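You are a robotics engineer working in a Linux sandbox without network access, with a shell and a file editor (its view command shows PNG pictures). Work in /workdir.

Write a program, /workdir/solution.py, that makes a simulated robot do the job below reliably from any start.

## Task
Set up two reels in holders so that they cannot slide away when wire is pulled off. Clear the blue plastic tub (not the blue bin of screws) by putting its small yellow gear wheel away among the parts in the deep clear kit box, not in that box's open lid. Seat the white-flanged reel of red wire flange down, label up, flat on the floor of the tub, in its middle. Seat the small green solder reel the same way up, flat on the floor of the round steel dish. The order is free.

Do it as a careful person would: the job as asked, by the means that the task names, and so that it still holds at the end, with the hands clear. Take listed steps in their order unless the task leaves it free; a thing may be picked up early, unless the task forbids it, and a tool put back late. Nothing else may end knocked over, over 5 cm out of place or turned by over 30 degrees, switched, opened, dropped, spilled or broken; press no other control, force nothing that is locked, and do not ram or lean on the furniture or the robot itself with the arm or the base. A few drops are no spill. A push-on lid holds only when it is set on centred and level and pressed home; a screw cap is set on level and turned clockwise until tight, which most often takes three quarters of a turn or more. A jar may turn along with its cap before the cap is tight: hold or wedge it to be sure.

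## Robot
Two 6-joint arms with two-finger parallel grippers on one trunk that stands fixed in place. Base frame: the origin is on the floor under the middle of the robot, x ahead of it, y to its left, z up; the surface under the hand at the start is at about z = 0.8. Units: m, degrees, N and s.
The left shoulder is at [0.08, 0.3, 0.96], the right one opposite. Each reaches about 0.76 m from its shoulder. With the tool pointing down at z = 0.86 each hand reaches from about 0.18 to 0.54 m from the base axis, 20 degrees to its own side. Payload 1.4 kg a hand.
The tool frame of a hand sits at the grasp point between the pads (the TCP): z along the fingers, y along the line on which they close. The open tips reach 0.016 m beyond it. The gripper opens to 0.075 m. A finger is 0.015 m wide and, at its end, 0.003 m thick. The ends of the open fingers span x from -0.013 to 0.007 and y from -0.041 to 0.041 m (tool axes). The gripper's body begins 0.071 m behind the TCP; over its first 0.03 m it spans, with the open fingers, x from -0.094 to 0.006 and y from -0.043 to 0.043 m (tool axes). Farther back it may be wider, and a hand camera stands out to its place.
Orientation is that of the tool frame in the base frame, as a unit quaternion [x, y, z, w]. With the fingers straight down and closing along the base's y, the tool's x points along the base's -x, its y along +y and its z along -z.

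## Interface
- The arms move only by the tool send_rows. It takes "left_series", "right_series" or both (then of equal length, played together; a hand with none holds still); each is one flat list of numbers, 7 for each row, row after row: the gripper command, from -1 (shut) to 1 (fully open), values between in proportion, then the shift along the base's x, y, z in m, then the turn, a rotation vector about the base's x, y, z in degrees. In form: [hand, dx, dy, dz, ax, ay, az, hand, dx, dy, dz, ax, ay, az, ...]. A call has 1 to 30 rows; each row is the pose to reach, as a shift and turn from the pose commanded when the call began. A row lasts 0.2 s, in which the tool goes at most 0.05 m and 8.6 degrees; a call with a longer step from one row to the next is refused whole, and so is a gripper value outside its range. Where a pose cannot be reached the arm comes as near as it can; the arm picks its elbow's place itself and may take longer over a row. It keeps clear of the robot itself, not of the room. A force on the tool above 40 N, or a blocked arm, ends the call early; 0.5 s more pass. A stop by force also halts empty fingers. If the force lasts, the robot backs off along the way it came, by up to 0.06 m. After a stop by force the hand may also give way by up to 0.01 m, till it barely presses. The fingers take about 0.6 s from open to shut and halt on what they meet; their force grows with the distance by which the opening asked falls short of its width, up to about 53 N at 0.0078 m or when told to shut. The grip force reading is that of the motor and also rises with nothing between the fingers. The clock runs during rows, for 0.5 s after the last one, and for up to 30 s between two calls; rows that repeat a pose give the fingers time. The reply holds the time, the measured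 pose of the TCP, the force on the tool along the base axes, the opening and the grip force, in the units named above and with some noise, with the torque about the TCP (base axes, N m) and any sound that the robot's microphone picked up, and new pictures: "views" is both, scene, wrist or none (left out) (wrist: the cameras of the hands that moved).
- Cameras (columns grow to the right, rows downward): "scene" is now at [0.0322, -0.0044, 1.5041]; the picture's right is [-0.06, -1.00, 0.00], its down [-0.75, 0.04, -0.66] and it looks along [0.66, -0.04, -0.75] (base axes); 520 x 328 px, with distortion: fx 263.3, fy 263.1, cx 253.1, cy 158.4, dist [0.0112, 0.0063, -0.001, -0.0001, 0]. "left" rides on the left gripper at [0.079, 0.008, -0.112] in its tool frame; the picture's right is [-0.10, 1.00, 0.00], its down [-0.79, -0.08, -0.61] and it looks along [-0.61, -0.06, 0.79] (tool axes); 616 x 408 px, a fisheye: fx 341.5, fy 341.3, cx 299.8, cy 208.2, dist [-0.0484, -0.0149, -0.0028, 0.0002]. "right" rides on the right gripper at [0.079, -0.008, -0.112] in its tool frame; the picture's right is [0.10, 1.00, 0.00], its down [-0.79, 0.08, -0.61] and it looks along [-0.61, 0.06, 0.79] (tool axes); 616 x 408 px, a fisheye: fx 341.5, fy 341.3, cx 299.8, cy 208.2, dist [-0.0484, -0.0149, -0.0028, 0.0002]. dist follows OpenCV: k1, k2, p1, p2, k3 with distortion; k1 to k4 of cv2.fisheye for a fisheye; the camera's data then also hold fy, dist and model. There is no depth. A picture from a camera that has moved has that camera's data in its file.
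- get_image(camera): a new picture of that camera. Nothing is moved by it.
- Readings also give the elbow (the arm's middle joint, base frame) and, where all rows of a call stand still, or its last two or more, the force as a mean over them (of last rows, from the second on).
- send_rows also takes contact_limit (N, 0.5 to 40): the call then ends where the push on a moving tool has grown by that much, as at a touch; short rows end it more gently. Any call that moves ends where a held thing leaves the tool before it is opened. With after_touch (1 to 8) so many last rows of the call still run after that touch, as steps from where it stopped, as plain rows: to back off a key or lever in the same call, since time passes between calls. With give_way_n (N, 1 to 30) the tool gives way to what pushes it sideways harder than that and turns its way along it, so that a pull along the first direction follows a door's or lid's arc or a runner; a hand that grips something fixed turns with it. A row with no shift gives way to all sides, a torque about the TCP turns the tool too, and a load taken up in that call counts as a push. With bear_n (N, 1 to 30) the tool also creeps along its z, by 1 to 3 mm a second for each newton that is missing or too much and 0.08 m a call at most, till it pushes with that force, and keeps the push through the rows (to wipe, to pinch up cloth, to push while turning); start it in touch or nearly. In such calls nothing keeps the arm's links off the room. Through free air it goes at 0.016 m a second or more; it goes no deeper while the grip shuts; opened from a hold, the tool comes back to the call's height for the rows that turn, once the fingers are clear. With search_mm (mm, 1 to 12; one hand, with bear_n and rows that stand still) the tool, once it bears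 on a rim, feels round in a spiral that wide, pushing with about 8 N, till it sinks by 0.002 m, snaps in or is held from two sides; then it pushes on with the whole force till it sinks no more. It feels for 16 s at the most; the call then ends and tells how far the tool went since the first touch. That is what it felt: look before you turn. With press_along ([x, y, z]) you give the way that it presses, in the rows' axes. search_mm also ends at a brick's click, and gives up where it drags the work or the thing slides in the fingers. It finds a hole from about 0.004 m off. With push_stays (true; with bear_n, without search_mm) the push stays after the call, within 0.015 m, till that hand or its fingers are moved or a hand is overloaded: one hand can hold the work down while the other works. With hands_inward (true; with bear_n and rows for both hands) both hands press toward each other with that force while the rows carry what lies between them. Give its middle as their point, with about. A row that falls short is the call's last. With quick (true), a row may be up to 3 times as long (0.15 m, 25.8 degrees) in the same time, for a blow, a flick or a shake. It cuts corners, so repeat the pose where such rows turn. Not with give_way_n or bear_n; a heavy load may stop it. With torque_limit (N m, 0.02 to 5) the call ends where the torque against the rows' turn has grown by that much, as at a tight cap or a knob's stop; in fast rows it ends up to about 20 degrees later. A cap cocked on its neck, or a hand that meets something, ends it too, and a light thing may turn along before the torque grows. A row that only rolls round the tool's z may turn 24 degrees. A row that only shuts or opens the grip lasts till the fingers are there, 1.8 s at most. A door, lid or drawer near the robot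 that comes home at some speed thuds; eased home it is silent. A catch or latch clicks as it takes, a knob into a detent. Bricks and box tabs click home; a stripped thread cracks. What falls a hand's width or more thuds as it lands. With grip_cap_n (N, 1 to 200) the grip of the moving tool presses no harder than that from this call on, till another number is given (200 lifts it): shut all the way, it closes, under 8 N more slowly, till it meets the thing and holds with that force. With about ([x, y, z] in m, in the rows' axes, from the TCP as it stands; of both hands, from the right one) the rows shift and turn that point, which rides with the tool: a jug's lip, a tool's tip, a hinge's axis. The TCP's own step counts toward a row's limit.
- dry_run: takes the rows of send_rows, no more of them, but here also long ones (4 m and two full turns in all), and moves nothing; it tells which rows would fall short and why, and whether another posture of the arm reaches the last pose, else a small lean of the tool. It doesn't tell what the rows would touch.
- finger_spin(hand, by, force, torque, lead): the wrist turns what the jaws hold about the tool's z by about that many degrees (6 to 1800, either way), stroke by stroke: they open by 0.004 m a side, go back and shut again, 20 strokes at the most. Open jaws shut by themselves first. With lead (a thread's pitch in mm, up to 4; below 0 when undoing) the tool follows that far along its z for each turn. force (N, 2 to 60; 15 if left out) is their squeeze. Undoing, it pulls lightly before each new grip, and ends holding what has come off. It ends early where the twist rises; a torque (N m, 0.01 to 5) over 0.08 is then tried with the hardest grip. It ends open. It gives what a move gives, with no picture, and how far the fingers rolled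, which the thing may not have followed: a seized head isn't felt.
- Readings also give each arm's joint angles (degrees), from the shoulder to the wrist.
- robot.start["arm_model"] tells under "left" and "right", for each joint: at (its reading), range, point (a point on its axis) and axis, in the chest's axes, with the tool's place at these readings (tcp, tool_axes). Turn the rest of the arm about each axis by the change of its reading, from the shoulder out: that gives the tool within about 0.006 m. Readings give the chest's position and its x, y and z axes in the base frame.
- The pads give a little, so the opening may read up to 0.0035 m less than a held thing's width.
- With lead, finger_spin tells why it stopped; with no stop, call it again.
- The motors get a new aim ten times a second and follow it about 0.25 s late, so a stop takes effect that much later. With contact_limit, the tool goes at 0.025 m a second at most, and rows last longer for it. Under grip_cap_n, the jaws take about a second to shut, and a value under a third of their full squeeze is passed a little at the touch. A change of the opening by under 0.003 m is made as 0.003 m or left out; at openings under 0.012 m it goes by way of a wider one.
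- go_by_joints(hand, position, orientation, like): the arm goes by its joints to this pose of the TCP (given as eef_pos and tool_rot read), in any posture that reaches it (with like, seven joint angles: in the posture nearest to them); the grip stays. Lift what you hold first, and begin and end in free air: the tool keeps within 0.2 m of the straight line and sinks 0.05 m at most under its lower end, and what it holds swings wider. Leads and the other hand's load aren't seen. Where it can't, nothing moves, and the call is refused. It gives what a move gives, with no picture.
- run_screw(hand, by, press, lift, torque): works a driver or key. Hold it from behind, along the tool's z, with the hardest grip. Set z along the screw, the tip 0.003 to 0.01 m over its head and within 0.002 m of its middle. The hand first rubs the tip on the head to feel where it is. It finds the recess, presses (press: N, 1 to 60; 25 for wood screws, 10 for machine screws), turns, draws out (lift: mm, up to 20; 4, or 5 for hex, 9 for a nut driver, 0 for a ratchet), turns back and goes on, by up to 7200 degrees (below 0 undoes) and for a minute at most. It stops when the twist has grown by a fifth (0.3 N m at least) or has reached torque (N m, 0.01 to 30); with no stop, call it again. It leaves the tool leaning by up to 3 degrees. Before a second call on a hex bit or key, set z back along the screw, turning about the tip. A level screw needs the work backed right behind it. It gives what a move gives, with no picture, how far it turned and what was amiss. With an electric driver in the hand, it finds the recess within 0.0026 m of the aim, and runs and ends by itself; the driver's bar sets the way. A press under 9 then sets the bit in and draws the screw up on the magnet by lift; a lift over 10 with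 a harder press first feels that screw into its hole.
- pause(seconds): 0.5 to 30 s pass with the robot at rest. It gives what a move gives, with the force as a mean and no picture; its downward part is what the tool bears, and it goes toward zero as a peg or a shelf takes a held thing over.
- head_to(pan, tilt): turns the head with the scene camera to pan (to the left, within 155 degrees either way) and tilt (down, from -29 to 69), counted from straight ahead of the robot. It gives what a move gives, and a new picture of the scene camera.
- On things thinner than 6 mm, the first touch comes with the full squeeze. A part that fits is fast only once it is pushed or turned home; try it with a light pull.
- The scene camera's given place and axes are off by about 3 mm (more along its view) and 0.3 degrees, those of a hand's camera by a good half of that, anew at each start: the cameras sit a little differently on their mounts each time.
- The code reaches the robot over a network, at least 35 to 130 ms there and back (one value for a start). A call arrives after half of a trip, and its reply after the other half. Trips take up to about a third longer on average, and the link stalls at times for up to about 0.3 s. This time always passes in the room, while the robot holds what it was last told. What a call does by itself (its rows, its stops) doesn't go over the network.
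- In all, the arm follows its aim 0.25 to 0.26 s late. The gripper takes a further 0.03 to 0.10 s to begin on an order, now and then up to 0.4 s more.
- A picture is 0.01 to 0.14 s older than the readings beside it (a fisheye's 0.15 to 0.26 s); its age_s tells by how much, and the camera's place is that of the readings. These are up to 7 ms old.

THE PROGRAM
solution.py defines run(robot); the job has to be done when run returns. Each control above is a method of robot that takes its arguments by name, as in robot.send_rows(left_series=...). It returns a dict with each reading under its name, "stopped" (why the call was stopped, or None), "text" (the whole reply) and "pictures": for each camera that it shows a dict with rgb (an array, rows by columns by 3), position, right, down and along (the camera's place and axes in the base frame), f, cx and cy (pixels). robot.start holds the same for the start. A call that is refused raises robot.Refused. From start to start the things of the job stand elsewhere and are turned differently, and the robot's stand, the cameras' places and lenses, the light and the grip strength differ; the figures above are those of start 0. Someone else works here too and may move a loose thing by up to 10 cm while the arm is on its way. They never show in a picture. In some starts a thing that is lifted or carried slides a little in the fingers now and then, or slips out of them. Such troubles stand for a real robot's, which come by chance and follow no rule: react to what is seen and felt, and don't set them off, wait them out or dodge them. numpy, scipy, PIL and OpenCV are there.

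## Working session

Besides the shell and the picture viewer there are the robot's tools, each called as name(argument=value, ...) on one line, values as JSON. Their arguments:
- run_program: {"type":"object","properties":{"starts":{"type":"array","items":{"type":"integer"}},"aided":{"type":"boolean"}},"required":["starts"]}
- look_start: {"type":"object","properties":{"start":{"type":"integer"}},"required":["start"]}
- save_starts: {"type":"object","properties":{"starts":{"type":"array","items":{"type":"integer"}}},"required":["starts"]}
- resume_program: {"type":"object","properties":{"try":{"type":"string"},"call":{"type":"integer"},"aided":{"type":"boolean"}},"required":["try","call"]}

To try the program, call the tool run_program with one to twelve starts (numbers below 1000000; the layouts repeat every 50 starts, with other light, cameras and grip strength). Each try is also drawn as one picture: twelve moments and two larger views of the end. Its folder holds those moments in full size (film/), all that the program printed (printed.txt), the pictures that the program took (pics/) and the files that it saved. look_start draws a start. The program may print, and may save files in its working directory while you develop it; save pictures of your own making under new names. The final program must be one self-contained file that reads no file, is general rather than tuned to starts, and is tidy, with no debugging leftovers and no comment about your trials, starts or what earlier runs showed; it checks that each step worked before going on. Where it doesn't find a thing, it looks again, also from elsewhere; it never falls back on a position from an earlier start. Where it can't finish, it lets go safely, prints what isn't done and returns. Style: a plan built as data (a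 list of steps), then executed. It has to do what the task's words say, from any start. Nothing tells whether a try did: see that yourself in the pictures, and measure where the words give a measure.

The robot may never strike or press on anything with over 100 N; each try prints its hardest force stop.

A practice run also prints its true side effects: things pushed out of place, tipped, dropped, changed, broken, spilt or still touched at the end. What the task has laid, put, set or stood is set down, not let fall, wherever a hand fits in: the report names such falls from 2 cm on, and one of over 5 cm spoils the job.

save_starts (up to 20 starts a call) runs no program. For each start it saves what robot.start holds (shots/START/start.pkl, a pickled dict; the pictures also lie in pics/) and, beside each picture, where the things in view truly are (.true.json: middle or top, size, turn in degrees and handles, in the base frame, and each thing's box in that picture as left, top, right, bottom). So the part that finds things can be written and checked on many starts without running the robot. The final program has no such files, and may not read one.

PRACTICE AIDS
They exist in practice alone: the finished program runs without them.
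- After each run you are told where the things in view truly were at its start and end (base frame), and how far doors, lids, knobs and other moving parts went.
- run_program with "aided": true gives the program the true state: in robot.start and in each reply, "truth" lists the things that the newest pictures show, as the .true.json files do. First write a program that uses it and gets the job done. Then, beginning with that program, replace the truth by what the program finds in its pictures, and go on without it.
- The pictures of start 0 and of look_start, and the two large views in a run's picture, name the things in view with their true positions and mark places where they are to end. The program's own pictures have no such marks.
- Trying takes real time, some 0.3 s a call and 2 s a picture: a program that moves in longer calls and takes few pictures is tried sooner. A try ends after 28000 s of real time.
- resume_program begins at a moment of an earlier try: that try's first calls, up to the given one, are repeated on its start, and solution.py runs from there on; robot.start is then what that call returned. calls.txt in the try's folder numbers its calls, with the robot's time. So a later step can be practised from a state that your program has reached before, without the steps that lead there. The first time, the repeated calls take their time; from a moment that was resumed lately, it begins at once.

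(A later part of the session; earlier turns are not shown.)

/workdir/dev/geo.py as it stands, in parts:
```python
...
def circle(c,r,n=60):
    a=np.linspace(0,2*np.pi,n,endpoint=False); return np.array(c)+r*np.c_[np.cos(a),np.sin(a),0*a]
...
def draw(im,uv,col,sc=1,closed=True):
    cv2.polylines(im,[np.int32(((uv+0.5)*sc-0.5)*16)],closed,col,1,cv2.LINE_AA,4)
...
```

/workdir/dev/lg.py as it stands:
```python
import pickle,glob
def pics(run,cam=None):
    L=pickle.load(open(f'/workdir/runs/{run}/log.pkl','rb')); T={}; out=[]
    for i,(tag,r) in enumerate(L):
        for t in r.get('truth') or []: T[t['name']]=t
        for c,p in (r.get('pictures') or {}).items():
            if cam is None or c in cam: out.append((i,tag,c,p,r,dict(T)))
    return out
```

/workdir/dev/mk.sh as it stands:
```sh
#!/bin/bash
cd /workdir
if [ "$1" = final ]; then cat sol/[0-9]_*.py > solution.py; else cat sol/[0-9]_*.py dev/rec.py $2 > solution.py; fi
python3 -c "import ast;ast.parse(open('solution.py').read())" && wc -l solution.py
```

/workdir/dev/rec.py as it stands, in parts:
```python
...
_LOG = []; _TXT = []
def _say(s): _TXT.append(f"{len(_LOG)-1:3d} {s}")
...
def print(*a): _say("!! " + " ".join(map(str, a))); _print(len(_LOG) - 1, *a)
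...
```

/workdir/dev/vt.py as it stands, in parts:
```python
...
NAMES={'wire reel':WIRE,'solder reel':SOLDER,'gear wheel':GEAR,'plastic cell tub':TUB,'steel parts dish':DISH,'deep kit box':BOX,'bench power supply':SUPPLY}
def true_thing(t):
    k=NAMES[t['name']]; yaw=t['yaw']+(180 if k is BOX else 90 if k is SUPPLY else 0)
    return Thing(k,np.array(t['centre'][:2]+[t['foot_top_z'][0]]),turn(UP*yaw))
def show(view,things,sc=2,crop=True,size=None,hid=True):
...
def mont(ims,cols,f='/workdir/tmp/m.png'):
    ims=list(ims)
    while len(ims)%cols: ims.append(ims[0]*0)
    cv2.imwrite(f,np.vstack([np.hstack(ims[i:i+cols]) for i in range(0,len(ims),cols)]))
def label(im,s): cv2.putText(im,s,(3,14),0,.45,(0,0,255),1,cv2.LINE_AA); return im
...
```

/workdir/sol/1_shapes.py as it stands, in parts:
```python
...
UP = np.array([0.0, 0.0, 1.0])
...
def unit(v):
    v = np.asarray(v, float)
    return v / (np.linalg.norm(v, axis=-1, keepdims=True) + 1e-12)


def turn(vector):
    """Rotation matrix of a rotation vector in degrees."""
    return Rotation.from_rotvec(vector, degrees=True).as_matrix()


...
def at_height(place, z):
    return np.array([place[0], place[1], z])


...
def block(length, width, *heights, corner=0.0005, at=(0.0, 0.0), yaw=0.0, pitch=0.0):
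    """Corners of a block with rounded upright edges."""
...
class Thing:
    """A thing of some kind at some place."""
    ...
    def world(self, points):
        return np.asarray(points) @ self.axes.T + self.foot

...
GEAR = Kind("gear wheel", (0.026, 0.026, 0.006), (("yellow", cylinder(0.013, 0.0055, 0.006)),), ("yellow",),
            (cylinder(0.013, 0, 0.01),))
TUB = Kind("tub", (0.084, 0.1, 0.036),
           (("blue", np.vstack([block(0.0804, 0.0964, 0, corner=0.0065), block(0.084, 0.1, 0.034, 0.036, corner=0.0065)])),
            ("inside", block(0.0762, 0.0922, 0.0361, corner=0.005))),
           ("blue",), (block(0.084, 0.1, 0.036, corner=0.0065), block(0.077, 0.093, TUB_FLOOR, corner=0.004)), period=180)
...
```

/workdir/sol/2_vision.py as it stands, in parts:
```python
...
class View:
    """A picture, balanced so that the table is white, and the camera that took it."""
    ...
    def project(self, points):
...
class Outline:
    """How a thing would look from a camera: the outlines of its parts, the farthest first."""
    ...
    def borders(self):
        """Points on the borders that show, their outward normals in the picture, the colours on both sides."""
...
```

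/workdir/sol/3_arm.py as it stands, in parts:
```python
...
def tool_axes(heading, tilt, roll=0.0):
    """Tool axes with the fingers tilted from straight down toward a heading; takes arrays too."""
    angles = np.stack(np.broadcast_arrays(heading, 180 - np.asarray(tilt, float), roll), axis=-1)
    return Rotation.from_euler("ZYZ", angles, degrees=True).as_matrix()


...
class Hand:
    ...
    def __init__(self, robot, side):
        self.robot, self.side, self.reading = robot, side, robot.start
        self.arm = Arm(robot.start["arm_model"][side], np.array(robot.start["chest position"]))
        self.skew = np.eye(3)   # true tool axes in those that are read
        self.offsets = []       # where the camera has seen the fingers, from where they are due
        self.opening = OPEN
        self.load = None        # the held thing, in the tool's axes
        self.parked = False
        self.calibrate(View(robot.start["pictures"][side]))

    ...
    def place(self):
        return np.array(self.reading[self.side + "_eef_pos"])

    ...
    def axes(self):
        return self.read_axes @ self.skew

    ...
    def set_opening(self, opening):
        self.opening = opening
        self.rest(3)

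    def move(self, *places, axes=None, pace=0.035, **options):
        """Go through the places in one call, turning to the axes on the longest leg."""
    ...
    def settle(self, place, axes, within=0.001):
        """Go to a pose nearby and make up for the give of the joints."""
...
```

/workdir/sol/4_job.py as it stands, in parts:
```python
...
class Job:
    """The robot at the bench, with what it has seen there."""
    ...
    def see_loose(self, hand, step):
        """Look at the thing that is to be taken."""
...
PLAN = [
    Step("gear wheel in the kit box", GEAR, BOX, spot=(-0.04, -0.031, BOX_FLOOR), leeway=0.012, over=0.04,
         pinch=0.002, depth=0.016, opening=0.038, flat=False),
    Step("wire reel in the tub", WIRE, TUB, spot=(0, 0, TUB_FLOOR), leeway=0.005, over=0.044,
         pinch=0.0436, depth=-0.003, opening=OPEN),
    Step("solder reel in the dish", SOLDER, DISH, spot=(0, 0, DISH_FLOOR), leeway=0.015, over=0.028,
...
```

View /workdir/runs/005_start0/film.png

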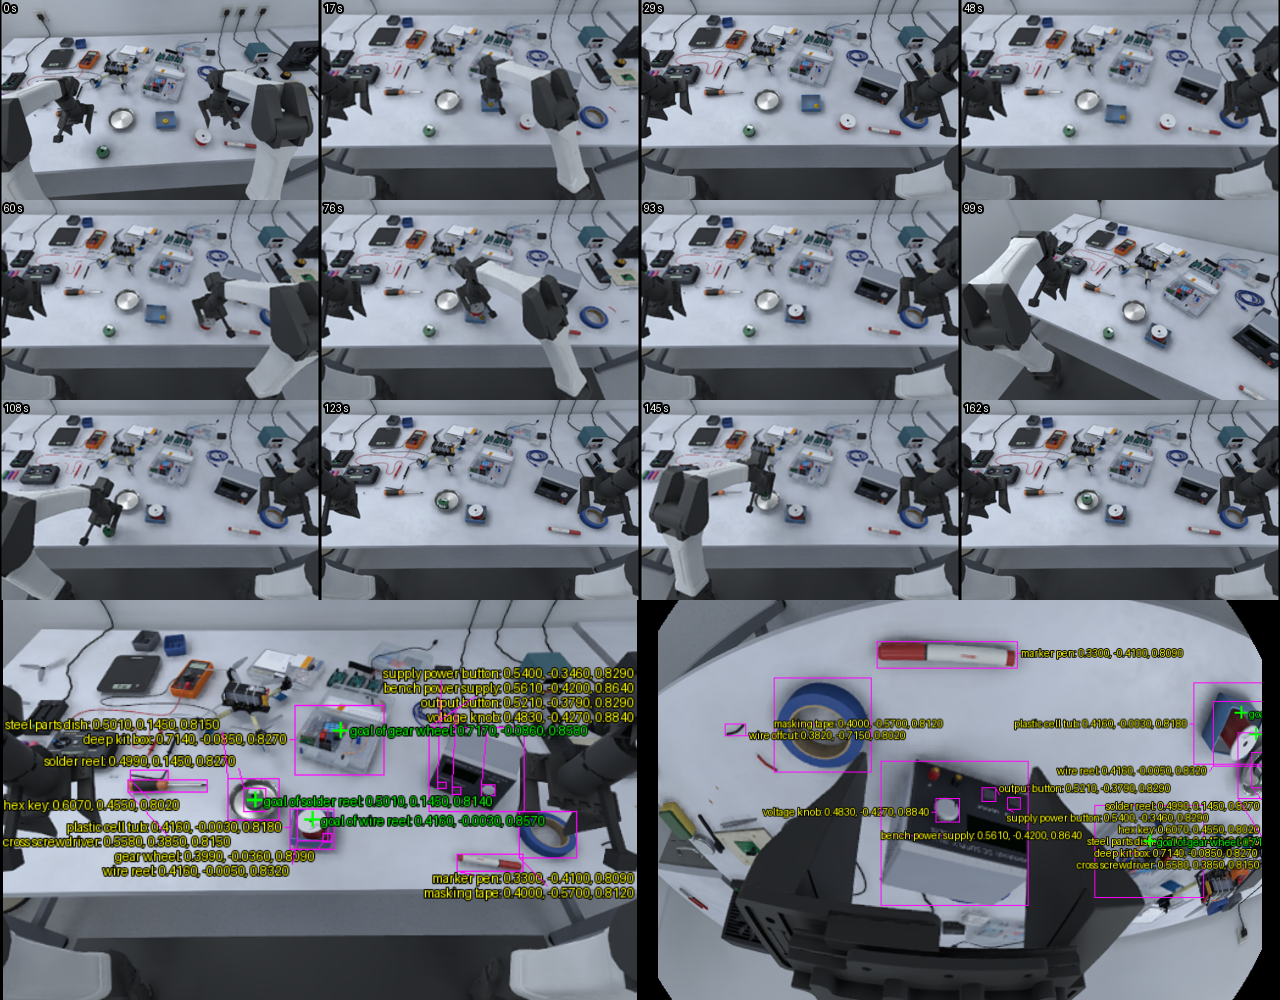

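```bash
cd /workdir && tail -n +76 runs/005_start0/trace.txt | grep -v "n=1 d=\[0. 0. 0.\]" | cut -c1-215 | head -90; ls runs/005_start0/pics | grep png | tr '\n' ' '
```

```text
 55    best_release right cost=1.7 head=24 tilt=10 roll=-1
 56 r t=69.2 n=13 d=[ 53.8 238.4  40.9] w=[ 0.4 -2.1 13.3] err=[ 2.7 -0.2  6.5] at=[414.6  -1.4 892.6] F=[-5.7 -3.7 -3.4] gap=68.0 g=53.2   
 58    held s=0.99 top=[-5.5  0.2 -6.2] up=[-10.   -0.2 -56.4] foot=[419.2   1.  854.8] lean=1.3
 58    see tub s=0.92 at=[410.1  -3.1 802.3] moved=[-5.6 -4.1  2.3] lean=0.0 skew=[ 4.4  2.3 -1.2] top_in_tool=[15.3  1.2 52.3]
 58 == put
 59 r t=71.0 n=1 d=[-8.3 -3.8 -4.3] w=[ 0.   1.3 -0.1] err=[ 2.   1.2 -3. ] at=[408.3  -4.  885.3] F=[8.3 6.3 0.8] gap=68.0 g=53.2   
 60 r t=71.8 n=1 d=[-2.  -1.2  3. ] w=[ 0.4 -0.1  0.2] err=[-0.3 -1.  -6.1] at=[406.   -6.2 882.2] F=[ 5.6  3.1 -1. ] gap=68.0 g=52.7   
 61 r t=72.8 n=1 d=[0.3 1.  6.1] w=[ 0.7 -0.7  0.2] err=[-0.6 -0.2  0.4] at=[405.7  -5.4 888.7] F=[8.6 7.1 0.2] gap=68.0 g=52.5   
 63    held s=0.99 top=[-5.1  0.3 -6.4] up=[-10.2  -0.3 -56.4] foot=[409.4  -3.7 851.3] lean=0.1
 63    see tub s=0.96 at=[410.3  -2.8 802.6] moved=[0.2 0.3 0.3] lean=0.0 skew=[ 3.9  2.  -1.1] top_in_tool=[ 4.2  0.6 50.6]
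 64 r t=74.5 n=1 d=[ 1.   0.9 -0.7] w=[-0.7  0.2 -0.1] err=[-0.9 -0.7  3. ] at=[406.1  -5.5 891.4] F=[-4.  -4.3 -3.5] gap=68.0 g=52.8   
 65 r t=75.3 n=1 d=[ 0.9  0.7 -3. ] w=[-0.4  0.2 -0. ] err=[0.  0.3 5.5] at=[407.   -4.5 893.9] F=[ 0.1  0.1 -1.1] gap=68.0 g=52.7   
 66 r t=76.1 n=1 d=[-0.  -0.3 -5.5] w=[-0.6  0.3 -0.1] err=[-0.3  0.4  0.6] at=[406.7  -4.4 889. ] F=[-8.  -7.6 -3.4] gap=68.0 g=52.9   
 68    held s=0.99 top=[-5.4 -0.  -6.4] up=[-10.   -0.2 -56.4] foot=[410.5  -2.6 851.4] lean=0.0
 68    see tub s=0.96 at=[410.3  -2.7 802.2] moved=[-0.1  0.1 -0.4] lean=0.0 skew=[ 3.8  1.8 -1.1] top_in_tool=[ 5.1  0.1 50.9]
 69 r t=79.1 n=4 d=[ -0.2  -0.2 -35.2] w=[-0.1  0.1 -0.1] err=[1.9 1.7 2.9] at=[408.4  -2.9 856.9] F=[ 0.9 -0.2 -0.5] gap=68.0 g=53.4 {'contact_limit': 12}  
 71    held s=0.99 top=[-5.1  0.2 -6.2] up=[ -9.9  -0.3 -56.4] foot=[412.3  -0.7 818.8] lean=0.7
 71    see tub s=0.98 at=[411.1  -2.7 802.1] moved=[ 0.8  0.  -0.2] lean=0.0 skew=[ 3.7  2.2 -1.1] top_in_tool=[ 0.9 -1.  18.9]
 72 r t=80.8 n=1 d=[-0.9 -1.8 -2.7] w=[-0.4  0.2 -0.1] err=[-0.4  0.2 -1. ] at=[407.1  -4.5 853.1] F=[1.  0.6 0.2] gap=68.0 g=52.4   
 74    held s=0.99 top=[-5.1 -0.  -6.6] up=[-10.   -0.4 -56.4] foot=[410.5  -2.9 815.4] lean=0.2
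 74    see tub s=0.99 at=[411.   -3.  803.1] moved=[-0.1 -0.2  1. ] lean=0.0 skew=[ 3.6  2.4 -1.1] top_in_tool=[-1.8 -0.2 14.4]
 75 r t=82.9 n=3 d=[  0.5  -0.1 -12.2] w=[ 0.2 -0.2  0.1] err=[ 0.2 -0.5 10.1] at=[407.8  -5.1 850.9] F=[1.5 2.3 4.9] gap=68.0 g=53.0 {'contact_limit': 12}  
 77    held s=0.98 top=[-5.3 -0.2 -6.1] up=[-10.   -0.4 -56.4] foot=[411.5  -3.4 812.9] lean=0.3
 77    see tub s=0.99 at=[411.8  -3.6 802.5] moved=[ 0.8 -0.7 -0.5] lean=0.0 skew=[ 3.7  2.4 -1.1] top_in_tool=[-2.  -0.4 13. ]
 78 r t=85.0 n=3 d=[  0.2  -0.3 -10.3] w=[ 0.1 -0.1  0.3] err=[4.6 3.1 6.9] at=[412.6  -2.2 847.6] F=[3.1 2.4 7.4] gap=68.0 g=52.4 {'contact_limit': 12}  
 80    held s=0.98 top=[-5.8  0.2 -6.3] up=[-19.2  -0.8 -54. ] foot=[410.8  -2.5 810.4] lean=7.8
 80    see tub s=0.98 at=[411.2  -2.8 802.3] moved=[-0.6  0.9 -0.2] lean=0.0 skew=[ 3.7  2.3 -1.1] top_in_tool=[3.4 0.2 8.8]
 80 == let_go
 81 r t=87.3 n=3 d=[0. 0. 0.] w=[0. 0. 0.] err=[-2.8 -1.7 -9.4] at=[409.8  -3.9 838.2] F=[-1.6 -1.1  2.6] gap=74.9 g=0.0   
 82 r t=88.7 n=4 d=[ 0.  0. 45.] w=[0. 0. 0.] err=[ -4.   -3.  -18.1] at=[405.8  -6.9 865.1] F=[-1.2 -0.3 -2.7] gap=74.9 g=0.0   
 82 == check
 84    see wire reel s=0.96 at=[411.8  -6.2 809.1] moved=[ 1.  -3.7 -1.2] lean=9.8 skew=[ 3.7  2.3 -1.1] top_in_tool=[-10.7   1.2  13.5]
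 84    see tub s=0.98 at=[411.5  -3.  801.9] moved=[ 0.3 -0.3 -0.4] lean=0.3 skew=[ 3.7  2.3 -1.1] top_in_tool=[-2.5  1.4 27.9]
 84 !! wire reel in the tub: the wire reel didn't come to rest in its place
 85 r t=92.9 n=13 d=[-105.8 -393.4  154.9] w=[  0.9  -0.8 -40.3] err=[1.9 4.1 6.1] at=[ 301.9 -396.1 1026.1] F=[-1.5  1.4 -3.2] gap=74.9 g=0.0   
 89 SURVEY power supply [ 560.4 -412.9  800. ] 0.77; kit box [712.7 -80.7 800. ] 0.64; dish [498.6 147.8 800. ] 0.93; wire reel [422.5   0.5 800. ] 0.65; solder reel [331.8 212.5 800. ] 0.69; gear wheel [839.9 291.5
 89 !! wire reel in the tub: the tub is nowhere to be seen
 90 SURVEY power supply [ 561.  -412.2  800. ] 0.76; kit box [714.  -80.5 800. ] 0.63; dish [499.  147.5 800. ] 0.90; wire reel [422.3   0.4 800. ] 0.66; solder reel [331.6 212.5 800. ] 0.68; gear wheel [914.9 161.6
 90 == approach
 90    best_grasp left cost=0.4 head=-18 tilt=10 roll=0
 90    best_grasp right cost=2.8 head=62 tilt=45 roll=0
 91 l t=106.0 n=8 d=[  31.9 -184.8 -132.7] w=[  0.7  -0.5 -33. ] err=[-1.6  0.1  4.6] at=[328.3 213.1 888.8] F=[-0.1  0.5  1.9] gap=66.0 g=0.1   
 93    see solder reel s=0.83 at=[332.4 213.9 795.2] moved=[ 0.7  1.4 -4.8] lean=0.0 skew=[ 0.7 -2.6  1.1] top_in_tool=[ 9.9  4.3 66.4]
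 93 == pick
 94 l t=108.1 n=2 d=[  2.4   1.4 -39.3] w=[ 2.3  0.9 -0.2] err=[ 1.2  1.7 -0.6] at=[331.9 216.2 848.8] F=[-0.1  0.4  2.1] gap=66.0 g=0.0   
 95 l t=108.8 n=1 d=[-1.2 -1.7  0.6] w=[ 0.1 -0.  -0.3] err=[ 0.8 -0.2 -0.7] at=[331.5 214.3 848.7] F=[0.2 0.8 1.8] gap=66.0 g=0.1   
 97    see solder reel s=0.85 at=[332.2 213.9 795.9] moved=[-0.1 -0.   0.7] lean=0.0 skew=[ 1.  -2.6  1.1] top_in_tool=[ 3.8  0.1 26.2]
 98 l t=111.5 n=3 d=[ -1.    0.1 -28.7] w=[ 0.5 -0.2 -0.1] err=[-1.   0.4  0.7] at=[329.5 214.8 820.7] F=[0.2 0.6 1.4] gap=66.0 g=0.0 {'contact_limit': 12}  
100    see solder reel s=0.85 at=[332.5 214.4 796.4] moved=[0.3 0.5 0.6] lean=0.0 skew=[ 0.3 -2.7  1.2] top_in_tool=[-4.   0.5 -2.1]
101 l t=113.9 n=3 d=[0. 0. 0.] w=[0. 0. 0.] err=[-0.2  0.  -0.4] at=[328.8 215.1 819.7] F=[-2.   3.   1.9] gap=50.2 g=52.8   
102 l t=114.8 n=2 d=[ 0.  0. 18.] w=[0. 0. 0.] err=[-6.2  1.7 -8.4] at=[322.6 216.8 829.3] F=[ 0.   0.9 -3.9] gap=50.2 g=53.5   
104    held s=0.83 top=[-3.9 -0.1 -2.8] up=[ -9.7   0.3 -56.5] foot=[325.4 216.1 806.3] lean=1.5
104 == carry
104    best_release left cost=0.4 head=-17 tilt=10 roll=2
105 l t=118.7 n=11 d=[173.2 -68.1  35.6] w=[-1.2 -0.9 -1.3] err=[-9.   5.4 12.4] at=[486.9 154.1 877.3] F=[-0.5  0.  -0.1] gap=0.0 g=38.5  stopped in row 10 (left hand): the held thing left the tool; the commanded p
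105 !! solder reel in the dish: the solder reel slipped out of the fingers
106 l t=121.5 n=11 d=[-186.9  245.7  142.7] w=[-0.7  1.  33.9] err=[ 0.5 -1.  -3.8] at=[ 300.5  398.8 1016.2] F=[-2.5 -1.1 -3.8] gap=0.0 g=38.7   
107 SURVEY power supply [ 560.3 -412.7  800. ] 0.78; kit box [713.3 -80.2 800. ] 0.64; dish [499.6 147.1 800. ] 0.87; wire reel [422.2   0.8 800. ] 0.66; solder reel [474.1 160.2 814. ] 0.63
107 == approach
107    best_grasp left cost=1.8 head=-24 tilt=15 roll=0
107    best_grasp right cost=9.2 head=3 tilt=55 roll=0
108 l t=127.2 n=10 d=[ 172.  -238.  -118.2] w=[ -0.6  -5.7 -38.8] err=[-3.7  2.8  4.9] at=[468.8 163.6 902.9] F=[-3.8  1.9  1.1] gap=66.0 g=0.0   
110    see solder reel s=0.68 at=[473.5 157.9 815.3] moved=[-0.6 -2.2  1.3] lean=0.0 skew=[ 0.3 -6.   1.2] top_in_tool=[13.5 -3.3 60.2]
110 == pick
111 l t=129.2 n=2 d=[  3.   -5.1 -33.7] w=[ 1.6  3.3 -0.2] err=[ 2.  -0.9  0.3] at=[473.9 157.7 869.6] F=[-10.3   4.6  -0.9] gap=66.0 g=0.2   
112 l t=130.1 n=1 d=[-2.   0.9 -0.3] w=[0.4 0.5 0.3] err=[ 1.8 -0.9  0.1] at=[473.7 157.7 869.4] F=[-2.5  2.8 -0.5] gap=66.0 g=0.0   
113 l t=130.8 n=1 d=[-1.8  0.9 -0.1] w=[0.1 0.4 0.1] err=[-0.3 -0.2  0.1] at=[471.6 158.4 869.4] F=[-3.8  1.5 -0.9] gap=66.0 g=0.1   
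115    see solder reel s=0.82 at=[469.1 160.7 817.2] moved=[-4.4  2.8  1.9] lean=12.4 skew=[ 0.3 -6.   1.2] top_in_tool=[ 4.4  0.7 26.2]
116 l t=133.5 n=3 d=[  0.8   0.4 -28.8] w=[-0.1 -0.1  0.1] err=[ 0.9 -1.5  3.8] at=[473.3 157.3 844.4] F=[-1.   0.2  2.7] gap=66.0 g=0.0 {'contact_limit': 12}  
118    see solder reel s=0.87 at=[465.2 162.1 819.6] moved=[-3.9  1.3  2.4] lean=16.4 skew=[ 0.3 -6.   1.2] top_in_tool=[ 1.7  0.9 -0.9]
119 l t=135.3 n=1 d=[-3.1  2.4 -1.9] w=[-0.1 -0.1  0.1] err=[-1.8 -0.3 -6.6] at=[468.3 159.3 836. ] F=[ 4.8 -1.6  0.3] gap=66.0 g=0.1 {'contact_limit': 12}  
121    see solder reel s=0.85 at=[463.8 163.8 821.7] moved=[-1.4  1.7  2.1] lean=16.3 skew=[ 0.3 -6.   1.2] top_in_tool=[ -4.7   1.3 -10.5]
122 l t=137.2 n=1 d=[0.6 1.2 8.9] w=[-0.3 -0.8 -0.2] err=[-0.4  0.1 -5.4] at=[468.3 161.4 839.3] F=[ 5.5 -2.6 -0.9] gap=66.0 g=0.0 {'contact_limit': 12}  
124    see solder reel s=0.84 at=[464.8 164.2 821.3] moved=[ 1.   0.3 -0.4] lean=16.2 skew=[ 0.3 -6.   1.2] top_in_tool=[-4.8  0.7 -6.4]
125 l t=139.0 n=1 d=[1.3 0.2 5.1] w=[-0.1 -0.4 -0.2] err=[-1.7  0.1  0.2] at=[467.9 161.7 844.6] F=[ 9.  -3.3 -1. ] gap=66.0 g=0.1 {'contact_limit': 12}  
127    see solder reel s=0.84 at=[464.9 163.9 821.5] moved=[ 0.  -0.3  0.2] lean=16.3 skew=[ 0.3 -6.   1.2] top_in_tool=[-4.2  0.4 -1.2]
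128 l t=141.3 n=3 d=[0. 0. 0.] w=[0. 0. 0.] err=[0.2 0.  0.1] at=[468.2 161.9 844.7] F=[ 3.3 -1.9 -0.1] gap=50.5 g=52.9   
129 l t=142.3 n=2 d=[ 0.  0. 18.] w=[0. 0. 0.] err=[-2.4  0.7 -5.9] at=[465.8 162.6 856.8] F=[-1.6  0.4 -3.3] gap=50.5 g=53.2   
131    held s=0.79 top=[-4.1  0.2 -1.5] up=[-29.6  -0.5 -49.1] foot=[462.4 164.8 834.2] lean=16.9
131 == carry
131    best_release left cost=0.5 head=-15 tilt=31 roll=-1
132 l t=144.9 n=5 d=[ 30.9 -15.2   8. ] w=[ -6.  -15.9   9.6] err=[1.1 1.3 7.2] at=[498.  148.8 872.2] F=[ 4.2 -1.2  0.3] gap=50.5 g=53.0   
134    held s=0.83 top=[-4.8  0.3  0.4] up=[-29.7  -1.  -49. ] foot=[502.4 148.2 848. ] lean=0.5
134    see dish s=0.87 at=[500.  148.2 796.3] moved=[ 0.5  1.2 -3.7] lean=0.0 skew=[ 1.  -2.8  0.8] top_in_tool=[19.9  1.2 41.4]
134 == put
135 l t=146.7 n=1 d=[-2.2  0.1 -9.7] w=[-0.2 -2.9  0.2] err=[-2.7  0.7 -6.4] at=[493.1 149.6 856.1] F=[ 3.4  0.1 -1.3] gap=50.5 g=52.8   
136 l t=147.5 n=1 d=[ 2.7 -0.7  6.4] w=[-0.6 -1.1  0. ] err=[ 0.6 -0.5  1.2] at=[496.4 148.4 863.7] F=[-1.5  2.  -1.7] gap=50.5 g=53.0   
137 l t=148.2 n=1 d=[-0.6  0.5 -1.2] w=[-0.   0.4 -0.1] err=[0.  0.1 0.7] at=[495.8 149.  863.2] F=[-1.7  2.  -2.2] gap=50.5 g=52.6   
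139    held s=0.82 top=[-5.6  0.3  1.2] up=[-29.5  -0.8 -49.1] foot=[501.3 147.9 838.9] lean=0.5
139    see dish s=0.88 at=[501.  147.8 794.6] moved=[ 1.  -0.4 -1.7] lean=0.0 skew=[ 1.3 -1.1  0.6] top_in_tool=[14.6  0.9 36.4]
000_left.png 000_right.png 000_scene.png 003_scene.png 007_right.png 015_right.png 023_right.png 026_right.png 029_scene.png 033_left.png 041_left.png 044_scene.png 048_right.png 053_right.png 057_right.png 060_right.png 065_right.png 068_right.png 074_right.png 080_right.png 083_right.png 087_right.png 090_right.png 093_right.png 098_right.png 101_scene.png 102_scene.png 103_scene.png 104_scene.png 105_scene.png 108_left.png 113_left.png 116_left.png 121_left.png 125_scene.png 128_left.png 134_left.png 137_left.png 141_left.png 144_left.png 147_left.png 151_left.png 155_left.png 160_left.png 163_left.png 167_left.png 171_left.png 173_scene.png 
```

```bash
cd /workdir && cat > dev/v.py <<'E'
# v.py run cols scale idx... : pictures at log indices with the best fits drawn (scale<0: no overlay; crop WxH via env C)
exec(open('/workdir/dev/vt.py').read())
import os
run=glob.glob(f'/workdir/runs/*{sys.argv[1]}')[-1]; L=pickle.load(open(run+'/log.pkl','rb'))
K={k.name:k for k in NAMES.values()}; ims=[]; sc=float(sys.argv[3]); C=os.environ.get('C')
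for i in map(int,sys.argv[4:]):
    name,k,rep,ex=L[i]; c,p=list(rep['pictures'].items())[0]; v=View(p); best={}
    for f in ex.get('fits',[]):
        if f[0] not in best or f[5]>best[f[0]][5]: best[f[0]]=f
    im=cv2.resize(np.clip(v.rgb[:,:,::-1]*200,0,255).astype(np.uint8),None,fx=abs(sc),fy=abs(sc),interpolation=cv2.INTER_CUBIC); A=[]
    for n,f in best.items():
        v.eye,v.axes=f[6],f[7]
        for pts,nn,a,b in Outline(v,Thing(K[n],f[3],f[4])).borders():
            uv=(v.project(pts)+.5)*abs(sc)-.5; A.append(uv)
            if sc>0:
                for u in uv: cv2.circle(im,(int(u[0]*4),int(u[1]*4)),3,(0,255,255) if a!='yellow' else (255,0,0),-1,cv2.LINE_AA,2)
    if C:
        x0,y0,x1,y1=[int(int(t)*abs(sc)) for t in C.split(',')]; im=im[y0:y1,x0:x1].copy()
    ims.append(label(im,f'{i} '+' '.join(f'{n[:4]} {f[5]:.2f}' for n,f in best.items())))
H,W=max(i.shape[0] for i in ims),max(i.shape[1] for i in ims)
mont([cv2.copyMakeBorder(i,0,H-i.shape[0],0,W-i.shape[1],0) for i in ims],int(sys.argv[2]))
E
C=90,0,500,300 python3 dev/v.py 005_start0 3 1.2 20 23 35 63 77 110 115 127 139
```

```text
(no output)
```

View /workdir/tmp/m.png

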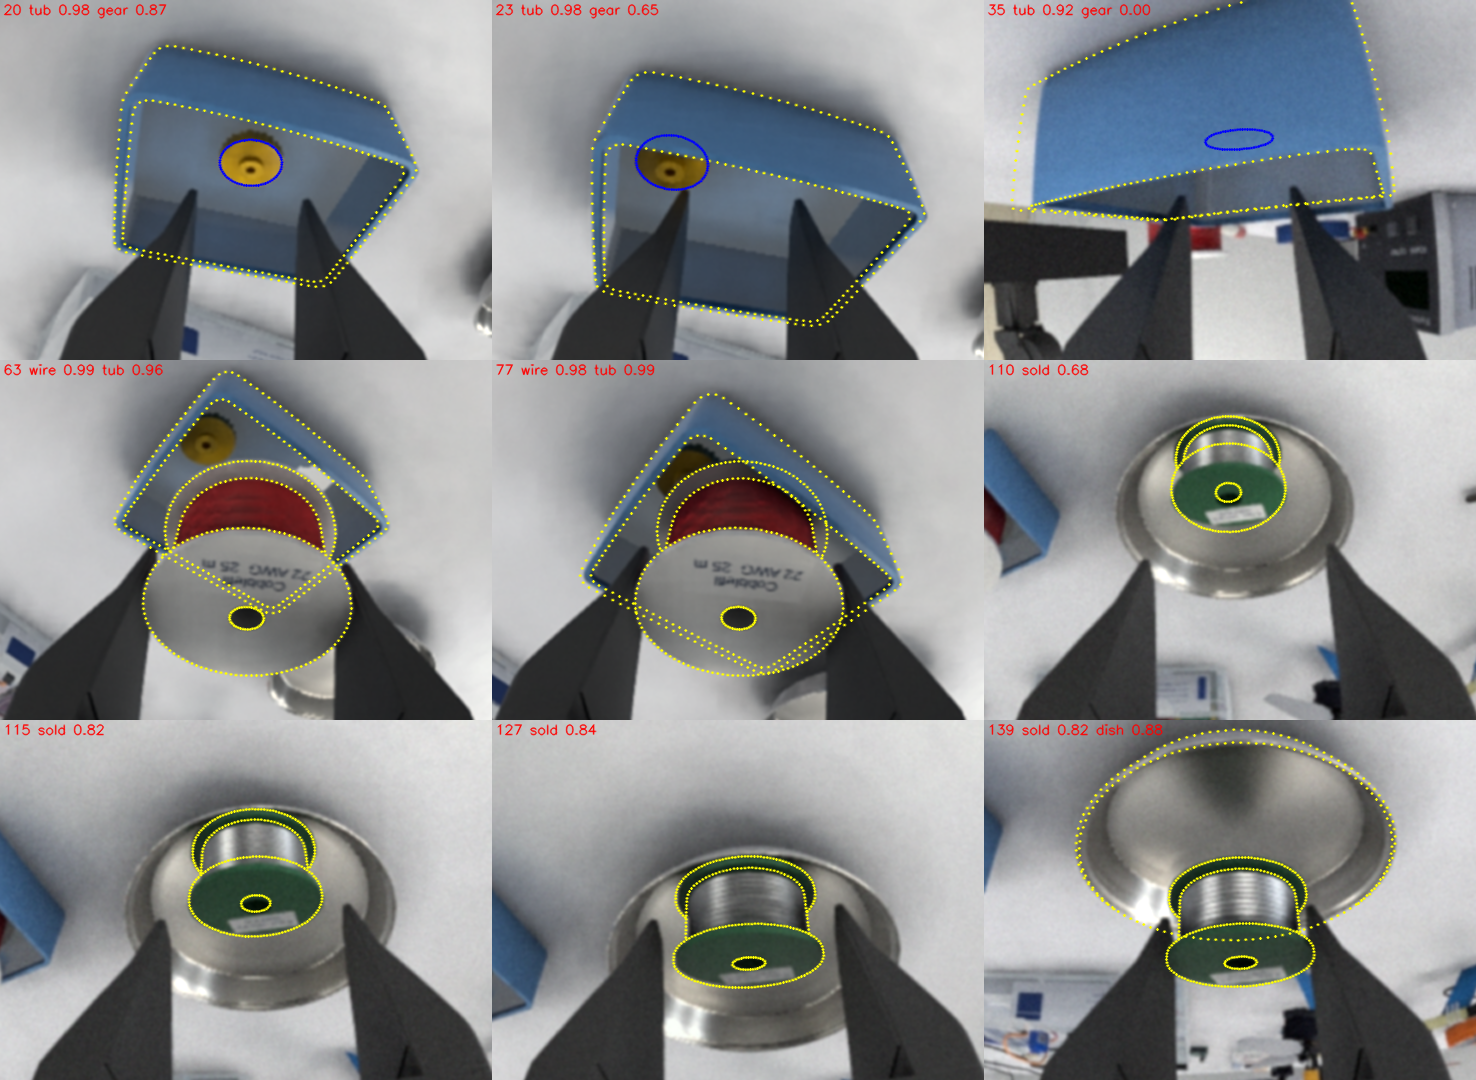

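```bash
cd /workdir && sed -n 18,27p runs/005_start0/calls.txt | cut -c1-150
cat > dev/x1.py <<'E'
def _run(robot):
    job=Job.__new__(Job); job.robot=robot
    class H(Hand):
        def calibrate(s,v): pass
    st=dict(robot.start); st['pictures']={'right':robot.get_image(camera='right')['pictures']['right']}
    st['arm_model']=_pk.loads(ARM); st['chest position']=[0,0,.96]; robot.start=st
    h=H(robot,'right'); job.hands=[h]; h.opening=.038; h.skew=turn([4.8,1.8,-1.3]); h.offsets=[np.array([0,0,0.])]
    job.things={TUB:Thing(TUB,np.array([.4786,-.0805,.801])),GEAR:Thing(GEAR,np.array([.4685,-.1086,.804]))}
    step=PLAN[0]
    def truth(tag):
        T={t['name']:t for t in _LOG[-1][2].get('truth',[])}
        _say(tag+' TRUTH '+str({n:(T[n]['centre'],T[n]['yaw']) for n in('gear wheel','plastic cell tub') if n in T}))
    h.move(h.place+UP*.04); h.set_opening(0.0)
    g=job.see_loose(h,step); truth('a')
    A=tool_axes(20,15); way=unit((job.things[TUB].foot-g.foot)*[1,1,0])
    tcp=lambda g: g.foot+UP*.01+way*.004-A@[0,0,.016]
    h.move(tcp(g)+UP*.03,axes=A); h.settle(tcp(g)+UP*.015,A,.002)
    g=job.see_loose(h,step); truth('b'); p=tcp(g)
    for i in range(5):
        h.move(at_height(p,h.place[2]-.006),pace=.003)
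        _say(f'   tip over foot {(h.place+h.axes@[0,0,.016]-g.foot)*1000}')
        if h.place[2]<p[2]+.002 and i>1 and last-h.place[2]<.002: break
        last=h.place[2]
    job.see_loose(h,step); truth('c')
    h.move(h.place+way*.024,pace=.006); job.see_loose(h,step); truth('d')
    h.move(h.place+UP*.04); job.see_loose(h,step); truth('e')
E
python3 - <<'E'
import pickle
d=pickle.load(open('/workdir/shots/0/start.pkl','rb'))
open('/workdir/dev/arm0.py','w').write('ARM='+repr(pickle.dumps(d['arm_model']))+'\n')
E
dev/mk.sh dev "dev/arm0.py dev/x1.py"
```

```text
18 21.6 s send_rows
19 22.3 s send_rows
20 22.4 s get_image
21 24.4 s send_rows
22 25.2 s send_rows
23 25.2 s get_image
24 28.4 s send_rows
25 29.4 s head_to
26 36.8 s send_rows
27 37.5 s send_rows
1114 solution.py
```

resume_program(try="005_start0", call=22, aided=true)

```text
start 0: the program ran to its end; ended at 44 s after 23 calls; force stops 0; side effects: none; picture: runs/006_start0/film.png
truly, at the start (base frame, m): gear wheel middle [0.48, -0.08, 0.809], turned -180.0 degrees; deep kit box middle [0.714, -0.085, 0.827], turned 157.0 degrees; wire reel middle [0.367, -0.24, 0.822], turned -77.0 degrees; plastic cell tub middle [0.48, -0.08, 0.818], turned -180.0 degrees; solder reel middle [0.332, 0.212, 0.813], turned 72.0 degrees; dish top [0.501, 0.145, 0.814], turned -82.0 degrees; marker pen middle [0.33, -0.41, 0.809], turned -100.0 degrees; voltage knob middle [0.483, -0.427, 0.884], turned to 0.0 degrees (shut 0.0, open 270.0); output button middle [0.521, -0.379, 0.829], slid to -0.0 (shut 0.0, open 0.003); supply power button middle [0.54, -0.346, 0.829], slid to -0.0 (shut 0.0, open 0.003); cross screwdriver middle [0.558, 0.385, 0.815], turned -87.0 degrees; steel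 parts dish middle [0.501, 0.145, 0.815], turned -82.0 degrees; bench power supply middle [0.561, -0.42, 0.864], turned -120.0 degrees; hex key middle [0.607, 0.455, 0.802], turned -100.0 degrees; masking tape middle [0.4, -0.57, 0.812], turned -180.0 degrees; deep kit box catch middle [0.601, -0.084, 0.854], turned to 90.0 degrees (shut 0.0, open 90.0)
truly, at the end (base frame, m): gear wheel middle [0.479, -0.094, 0.809], turned 180.0 degrees; deep kit box middle [0.714, -0.085, 0.827], turned 157.0 degrees; wire reel middle [0.367, -0.24, 0.822], turned -77.0 degrees; plastic cell tub middle [0.481, -0.079, 0.818], turned -180.0 degrees; solder reel middle [0.332, 0.212, 0.813], turned 72.0 degrees; dish top [0.501, 0.145, 0.814], turned -82.0 degrees; deep kit box catch middle [0.601, -0.084, 0.854], turned to 90.0 degrees (shut 0.0, open 90.0); servo plug middle [0.616, -0.088, 0.857], turned 167.0 degrees; deep kit box catch middle [0.636, -0.004, 0.854], turned to 90.0 degrees (shut 0.0, open 90.0); joystick module middle [0.662, -0.044, 0.851], turned 67.0 degrees; servo lead middle [0.663, -0.136, 0.863]; harness wire middle [0.687, -0.123, 0.84]; servo horn middle [0.687, -0.141, 0.866], turned to -0.0 degrees (shut -90.0, open 90.0); servo middle [0.693, -0.139, 0.851], turned 173.0 degrees; display carton middle [0.69, -0.149, 0.812], turned 157.0 degrees; jumper wire packet middle [0.695, -0.137, 0.829], turned 157.0 degrees
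truly, parts that move: voltage knob turns from 0 (shut) to 270 (open) degrees: 0 at the start, 0 to 0 on the way, 0 at the end; output button slides from 0 (shut) to 3 (open) mm: -0 at the start, -0 to -0 on the way, -0 at the end; supply power button slides from 0 (shut) to 3 (open) mm: -0 at the start, -0 to -0 on the way, -0 at the end; deep kit box catch turns from 0 (shut) to 90 (open) degrees: 90 at the start, 90 to 90 on the way, 90 at the end; deep kit box catch turns from 0 (shut) to 90 (open) degrees: 90 at the start, 90 to 90 on the way, 90 at the end; deep kit box catch turns from 0 (shut) to 90 (open) degrees: 90 at the start, 90 to 90 on the way, 90 at the end; thumb stick turns from -25 (shut) to 25 (open) degrees: -0 at the start, -0 to -0 on the way, -0 at the end; servo horn turns from -90 (shut) to 90 (open) degrees: -0 at the start, -0 to -0 on the way, -0 at the end
```

```bash
cd /workdir && cat runs/006_start0/trace.txt | grep -v "n=1 d=\[0. 0. 0.\]" | cut -c1-190; C=90,0,500,300 python3 dev/v.py 006_start0 2 -1.5 $(grep TRUTH runs/006_start0/trace.txt | awk '{print $1}' | tail -4)
```

```text
  2 r t=26.3 n=2 d=[ 0.  0. 40.] w=[0. 0. 0.] err=[ -5.4  -2.5 -15.5] at=[470.2 -83.6 855.4] F=[-0.7 -0.8 -4. ] gap=38.0 g=0.2   
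  3 r t=28.0 n=3 d=[0. 0. 0.] w=[0. 0. 0.] err=[ 0.2 -0.2  0. ] at=[470.4 -83.8 855.4] F=[ 1.   0.6 -2.2] gap=0.0 g=40.4   
  5    see tub s=0.99 at=[479.9 -82.4 801.6] moved=[ 1.3 -1.9  0.6] lean=0.0 skew=[ 4.7  1.9 -1.3] top_in_tool=[-5.   0.1 19.7]
  5    see gear wheel s=0.91 at=[ 469.6 -110.2  804.1] moved=[ 1.1 -1.6  0.1] lean=1.2 skew=[ 4.7  1.9 -1.3] top_in_tool=[ 15.3 -25.9  43.1]
  5 a TRUTH {'gear wheel': ([0.47, -0.108, 0.809], 180.0), 'plastic cell tub': ([0.48, -0.08, 0.818], -180.0)}
  6 r t=30.1 n=2 d=[ -3.4 -24.1   4. ] w=[ 0.5 -1.1 11.9] err=[1.9 2.2 3.4] at=[ 469.  -105.6  862.9] F=[ 6.4  3.  -0.4] gap=0.0 g=40.9   
  7 r t=30.8 n=1 d=[ -1.9  -2.2 -18.4] w=[-0.1  0.2  0. ] err=[0.3 1.1 4.2] at=[ 467.4 -106.7  848.7] F=[2.8 2.  1.8] gap=0.0 g=41.1   
  8 r t=31.6 n=1 d=[-0.3 -1.1 -4.2] w=[-0.3  0.6  0.1] err=[0.1 0.1 3.3] at=[ 467.2 -107.7  847.8] F=[-9.4 -3.3 -0.5] gap=0.0 g=40.5   
 10    see tub s=0.98 at=[481.4 -84.2 800.7] moved=[ 1.5 -1.8 -0.9] lean=0.0 skew=[ 4.3  2.9 -1.1] top_in_tool=[-17.9  17.2  16.1]
 10    see gear wheel s=0.87 at=[ 471.8 -110.   802.5] moved=[ 2.2  0.1 -1.6] lean=1.8 skew=[ 4.3  2.9 -1.1] top_in_tool=[ 6.3 -4.  38.8]
 10 b TRUTH {'gear wheel': ([0.47, -0.108, 0.809], 180.0), 'plastic cell tub': ([0.48, -0.08, 0.818], -180.0)}
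 11 r t=33.9 n=3 d=[ 2. -0. -6.] w=[0. 0. 0.] err=[-2. -1.  0.] at=[ 467.3 -108.7  841.7] F=[-8.2 -2.5  0. ] gap=0.0 g=41.1   
 11    tip over foot [-0.9  2.8 23.7]
 12 r t=35.0 n=3 d=[ 2.  1. -6.] w=[0. 0. 0.] err=[-0.1 -0.4  0.2] at=[ 469.2 -108.1  835.9] F=[-4.9 -2.1  0.1] gap=0.0 g=40.4   
 12    tip over foot [ 1.   3.4 17.8]
 13 r t=36.2 n=3 d=[ 0.1  0.4 -6. ] w=[0. 0. 0.] err=[3.5 1.  3.2] at=[ 472.8 -106.7  833.1] F=[-1.1 -1.5  2.5] gap=0.0 g=40.6   
 13    tip over foot [ 4.7  4.8 15.1]
 14 r t=37.4 n=3 d=[-3.5 -1.  -6. ] w=[0. 0. 0.] err=[3.7 1.  5.7] at=[ 473.  -106.7  832.8] F=[3.6 2.1 4.3] gap=0.0 g=40.3   
 14    tip over foot [ 5.1  4.9 14.8]
 15 r t=38.5 n=3 d=[-3.7 -1.  -6. ] w=[0. 0. 0.] err=[3.1 1.5 5.3] at=[ 472.4 -106.2  832.1] F=[4.5 1.3 7.2] gap=0.0 g=40.8   
 15    tip over foot [ 4.8  5.5 14.2]
 17    see tub s=0.98 at=[481.8 -83.  800.4] moved=[ 0.4  1.1 -0.3] lean=0.0 skew=[ 4.3  2.8 -1.1] top_in_tool=[-17.2  18.6   0.7]
 17    see gear wheel s=0.82 at=[ 477.1 -106.4  801.9] moved=[ 5.4  3.7 -0.6] lean=0.1 skew=[ 4.3  2.8 -1.1] top_in_tool=[ 2.7 -2.  24.4]
 17 c TRUTH {'gear wheel': ([0.471, -0.108, 0.809], 180.0), 'plastic cell tub': ([0.48, -0.08, 0.818], -180.0)}
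 18 r t=41.0 n=4 d=[ 8.4 22.5  0. ] w=[0. 0. 0.] err=[-1.5 -6.9 -0.1] at=[479.4 -90.6 832. ] F=[-6.6 -4.2  4.7] gap=0.0 g=40.8   
 20    see tub s=0.98 at=[480.2 -80.7 800.5] moved=[-1.6  2.3  0.1] lean=0.0 skew=[ 4.1  2.5 -1.1] top_in_tool=[-5.2  8.9 -3.1]
 20    see gear wheel s=0.82 at=[479.  -93.8 803.1] moved=[ 1.9 12.5  1.3] lean=2.2 skew=[ 4.1  2.5 -1.1] top_in_tool=[ 7.7 -3.1 21.6]
 20 d TRUTH {'gear wheel': ([0.479, -0.095, 0.809], 180.0), 'plastic cell tub': ([0.481, -0.079, 0.818], -180.0)}
 21 r t=43.0 n=2 d=[ 0.  0. 40.] w=[0. 0. 0.] err=[ -6.6   0.9 -22.3] at=[472.8 -89.6 849.7] F=[ 3.4  1.5 -1.3] gap=0.0 g=40.5   
 23    see tub s=0.97 at=[479.5 -81.2 801.8] moved=[-0.7 -0.6  1.3] lean=0.0 skew=[ 4.7  3.  -1.2] top_in_tool=[-6.2  5.5 13.5]
 23    see gear wheel s=0.86 at=[478.3 -95.  804.2] moved=[-0.7 -1.1  1.1] lean=2.1 skew=[ 4.7  3.  -1.2] top_in_tool=[ 5.7 -6.8 39. ]
 23 e TRUTH {'gear wheel': ([0.479, -0.094, 0.809], 180.0), 'plastic cell tub': ([0.481, -0.079, 0.818], -180.0)}
```

View /workdir/tmp/m.png

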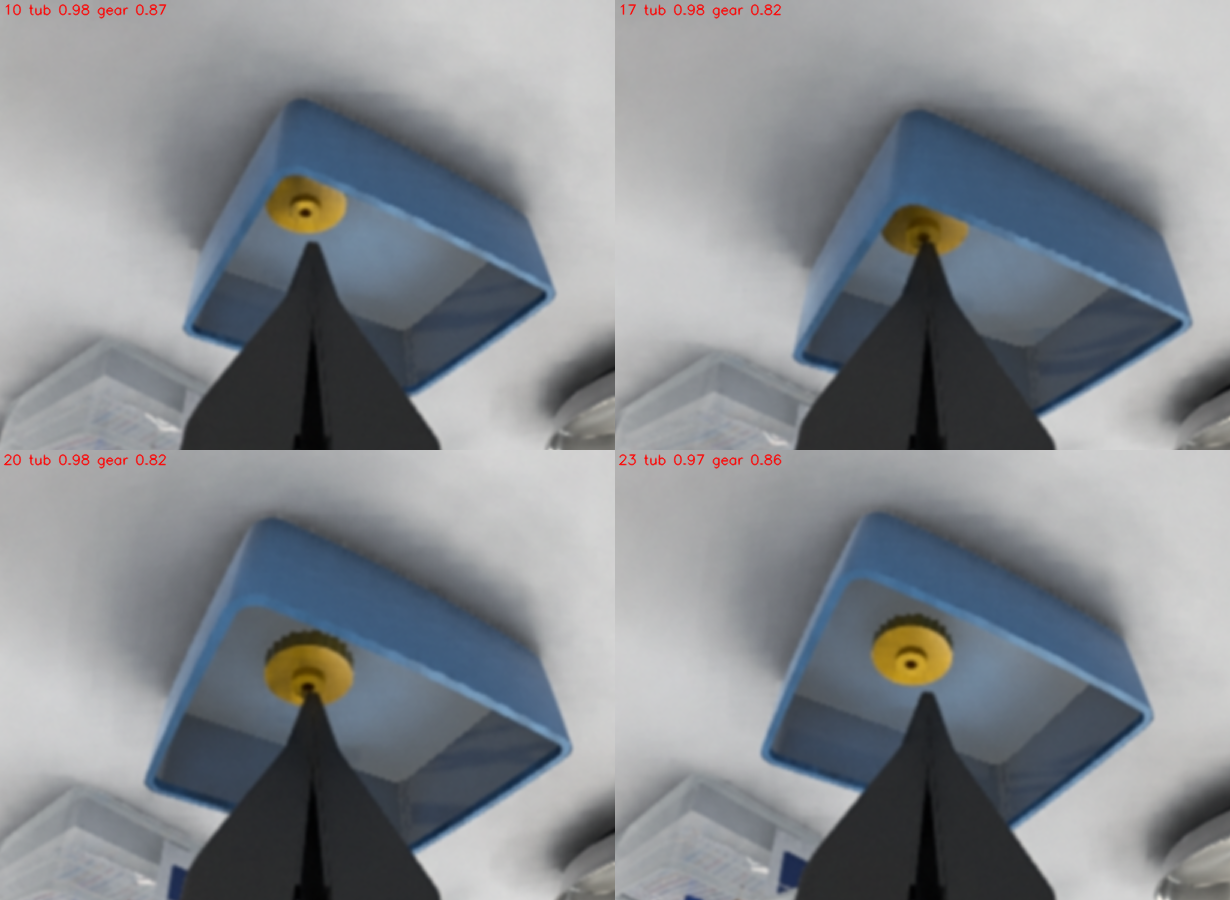

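```bash
cd /workdir && cat > dev/t_sup.py <<'E'
exec(open('/workdir/dev/vt.py').read())
S=[]
for run in('004_start1','004_start2','004_start4','004_start9'):
    q=pics(run,('scene',))[1]; S.append((View(q[3]),q[5]))
L=pickle.load(open('runs/005_start0/log.pkl','rb'))
for i in (3,90): S.append((View(L[i][2]['pictures']['scene']),{t['name']:t for t in L[3][2]['truth']}))
ims=[]
for v,T in S:
    th=true_thing(T['bench power supply']); print(T['bench power supply']['centre'],T['bench power supply']['yaw'])
    a=show(v,[],5,hid=False); c=(v.project(th.middle)[0]*5).astype(int)
    for z in (0,.129):
        import geo; geo.draw(a,v.project(th.world(block(.131,.171,z))),(0,0,255),5)
    ims.append(cv2.getRectSubPix(a,(500,460),(float(c[0]),float(c[1]))))
mont(ims,3)
E
python3 dev/t_sup.py
```

```text
[0.561, -0.42, 0.864] -120.0
[0.611, -0.42, 0.864] -120.0
[0.561, -0.47, 0.864] -120.0
[0.611, -0.37, 0.864] -120.0
[0.561, -0.42, 0.864] -120.0
[0.561, -0.42, 0.864] -120.0
```

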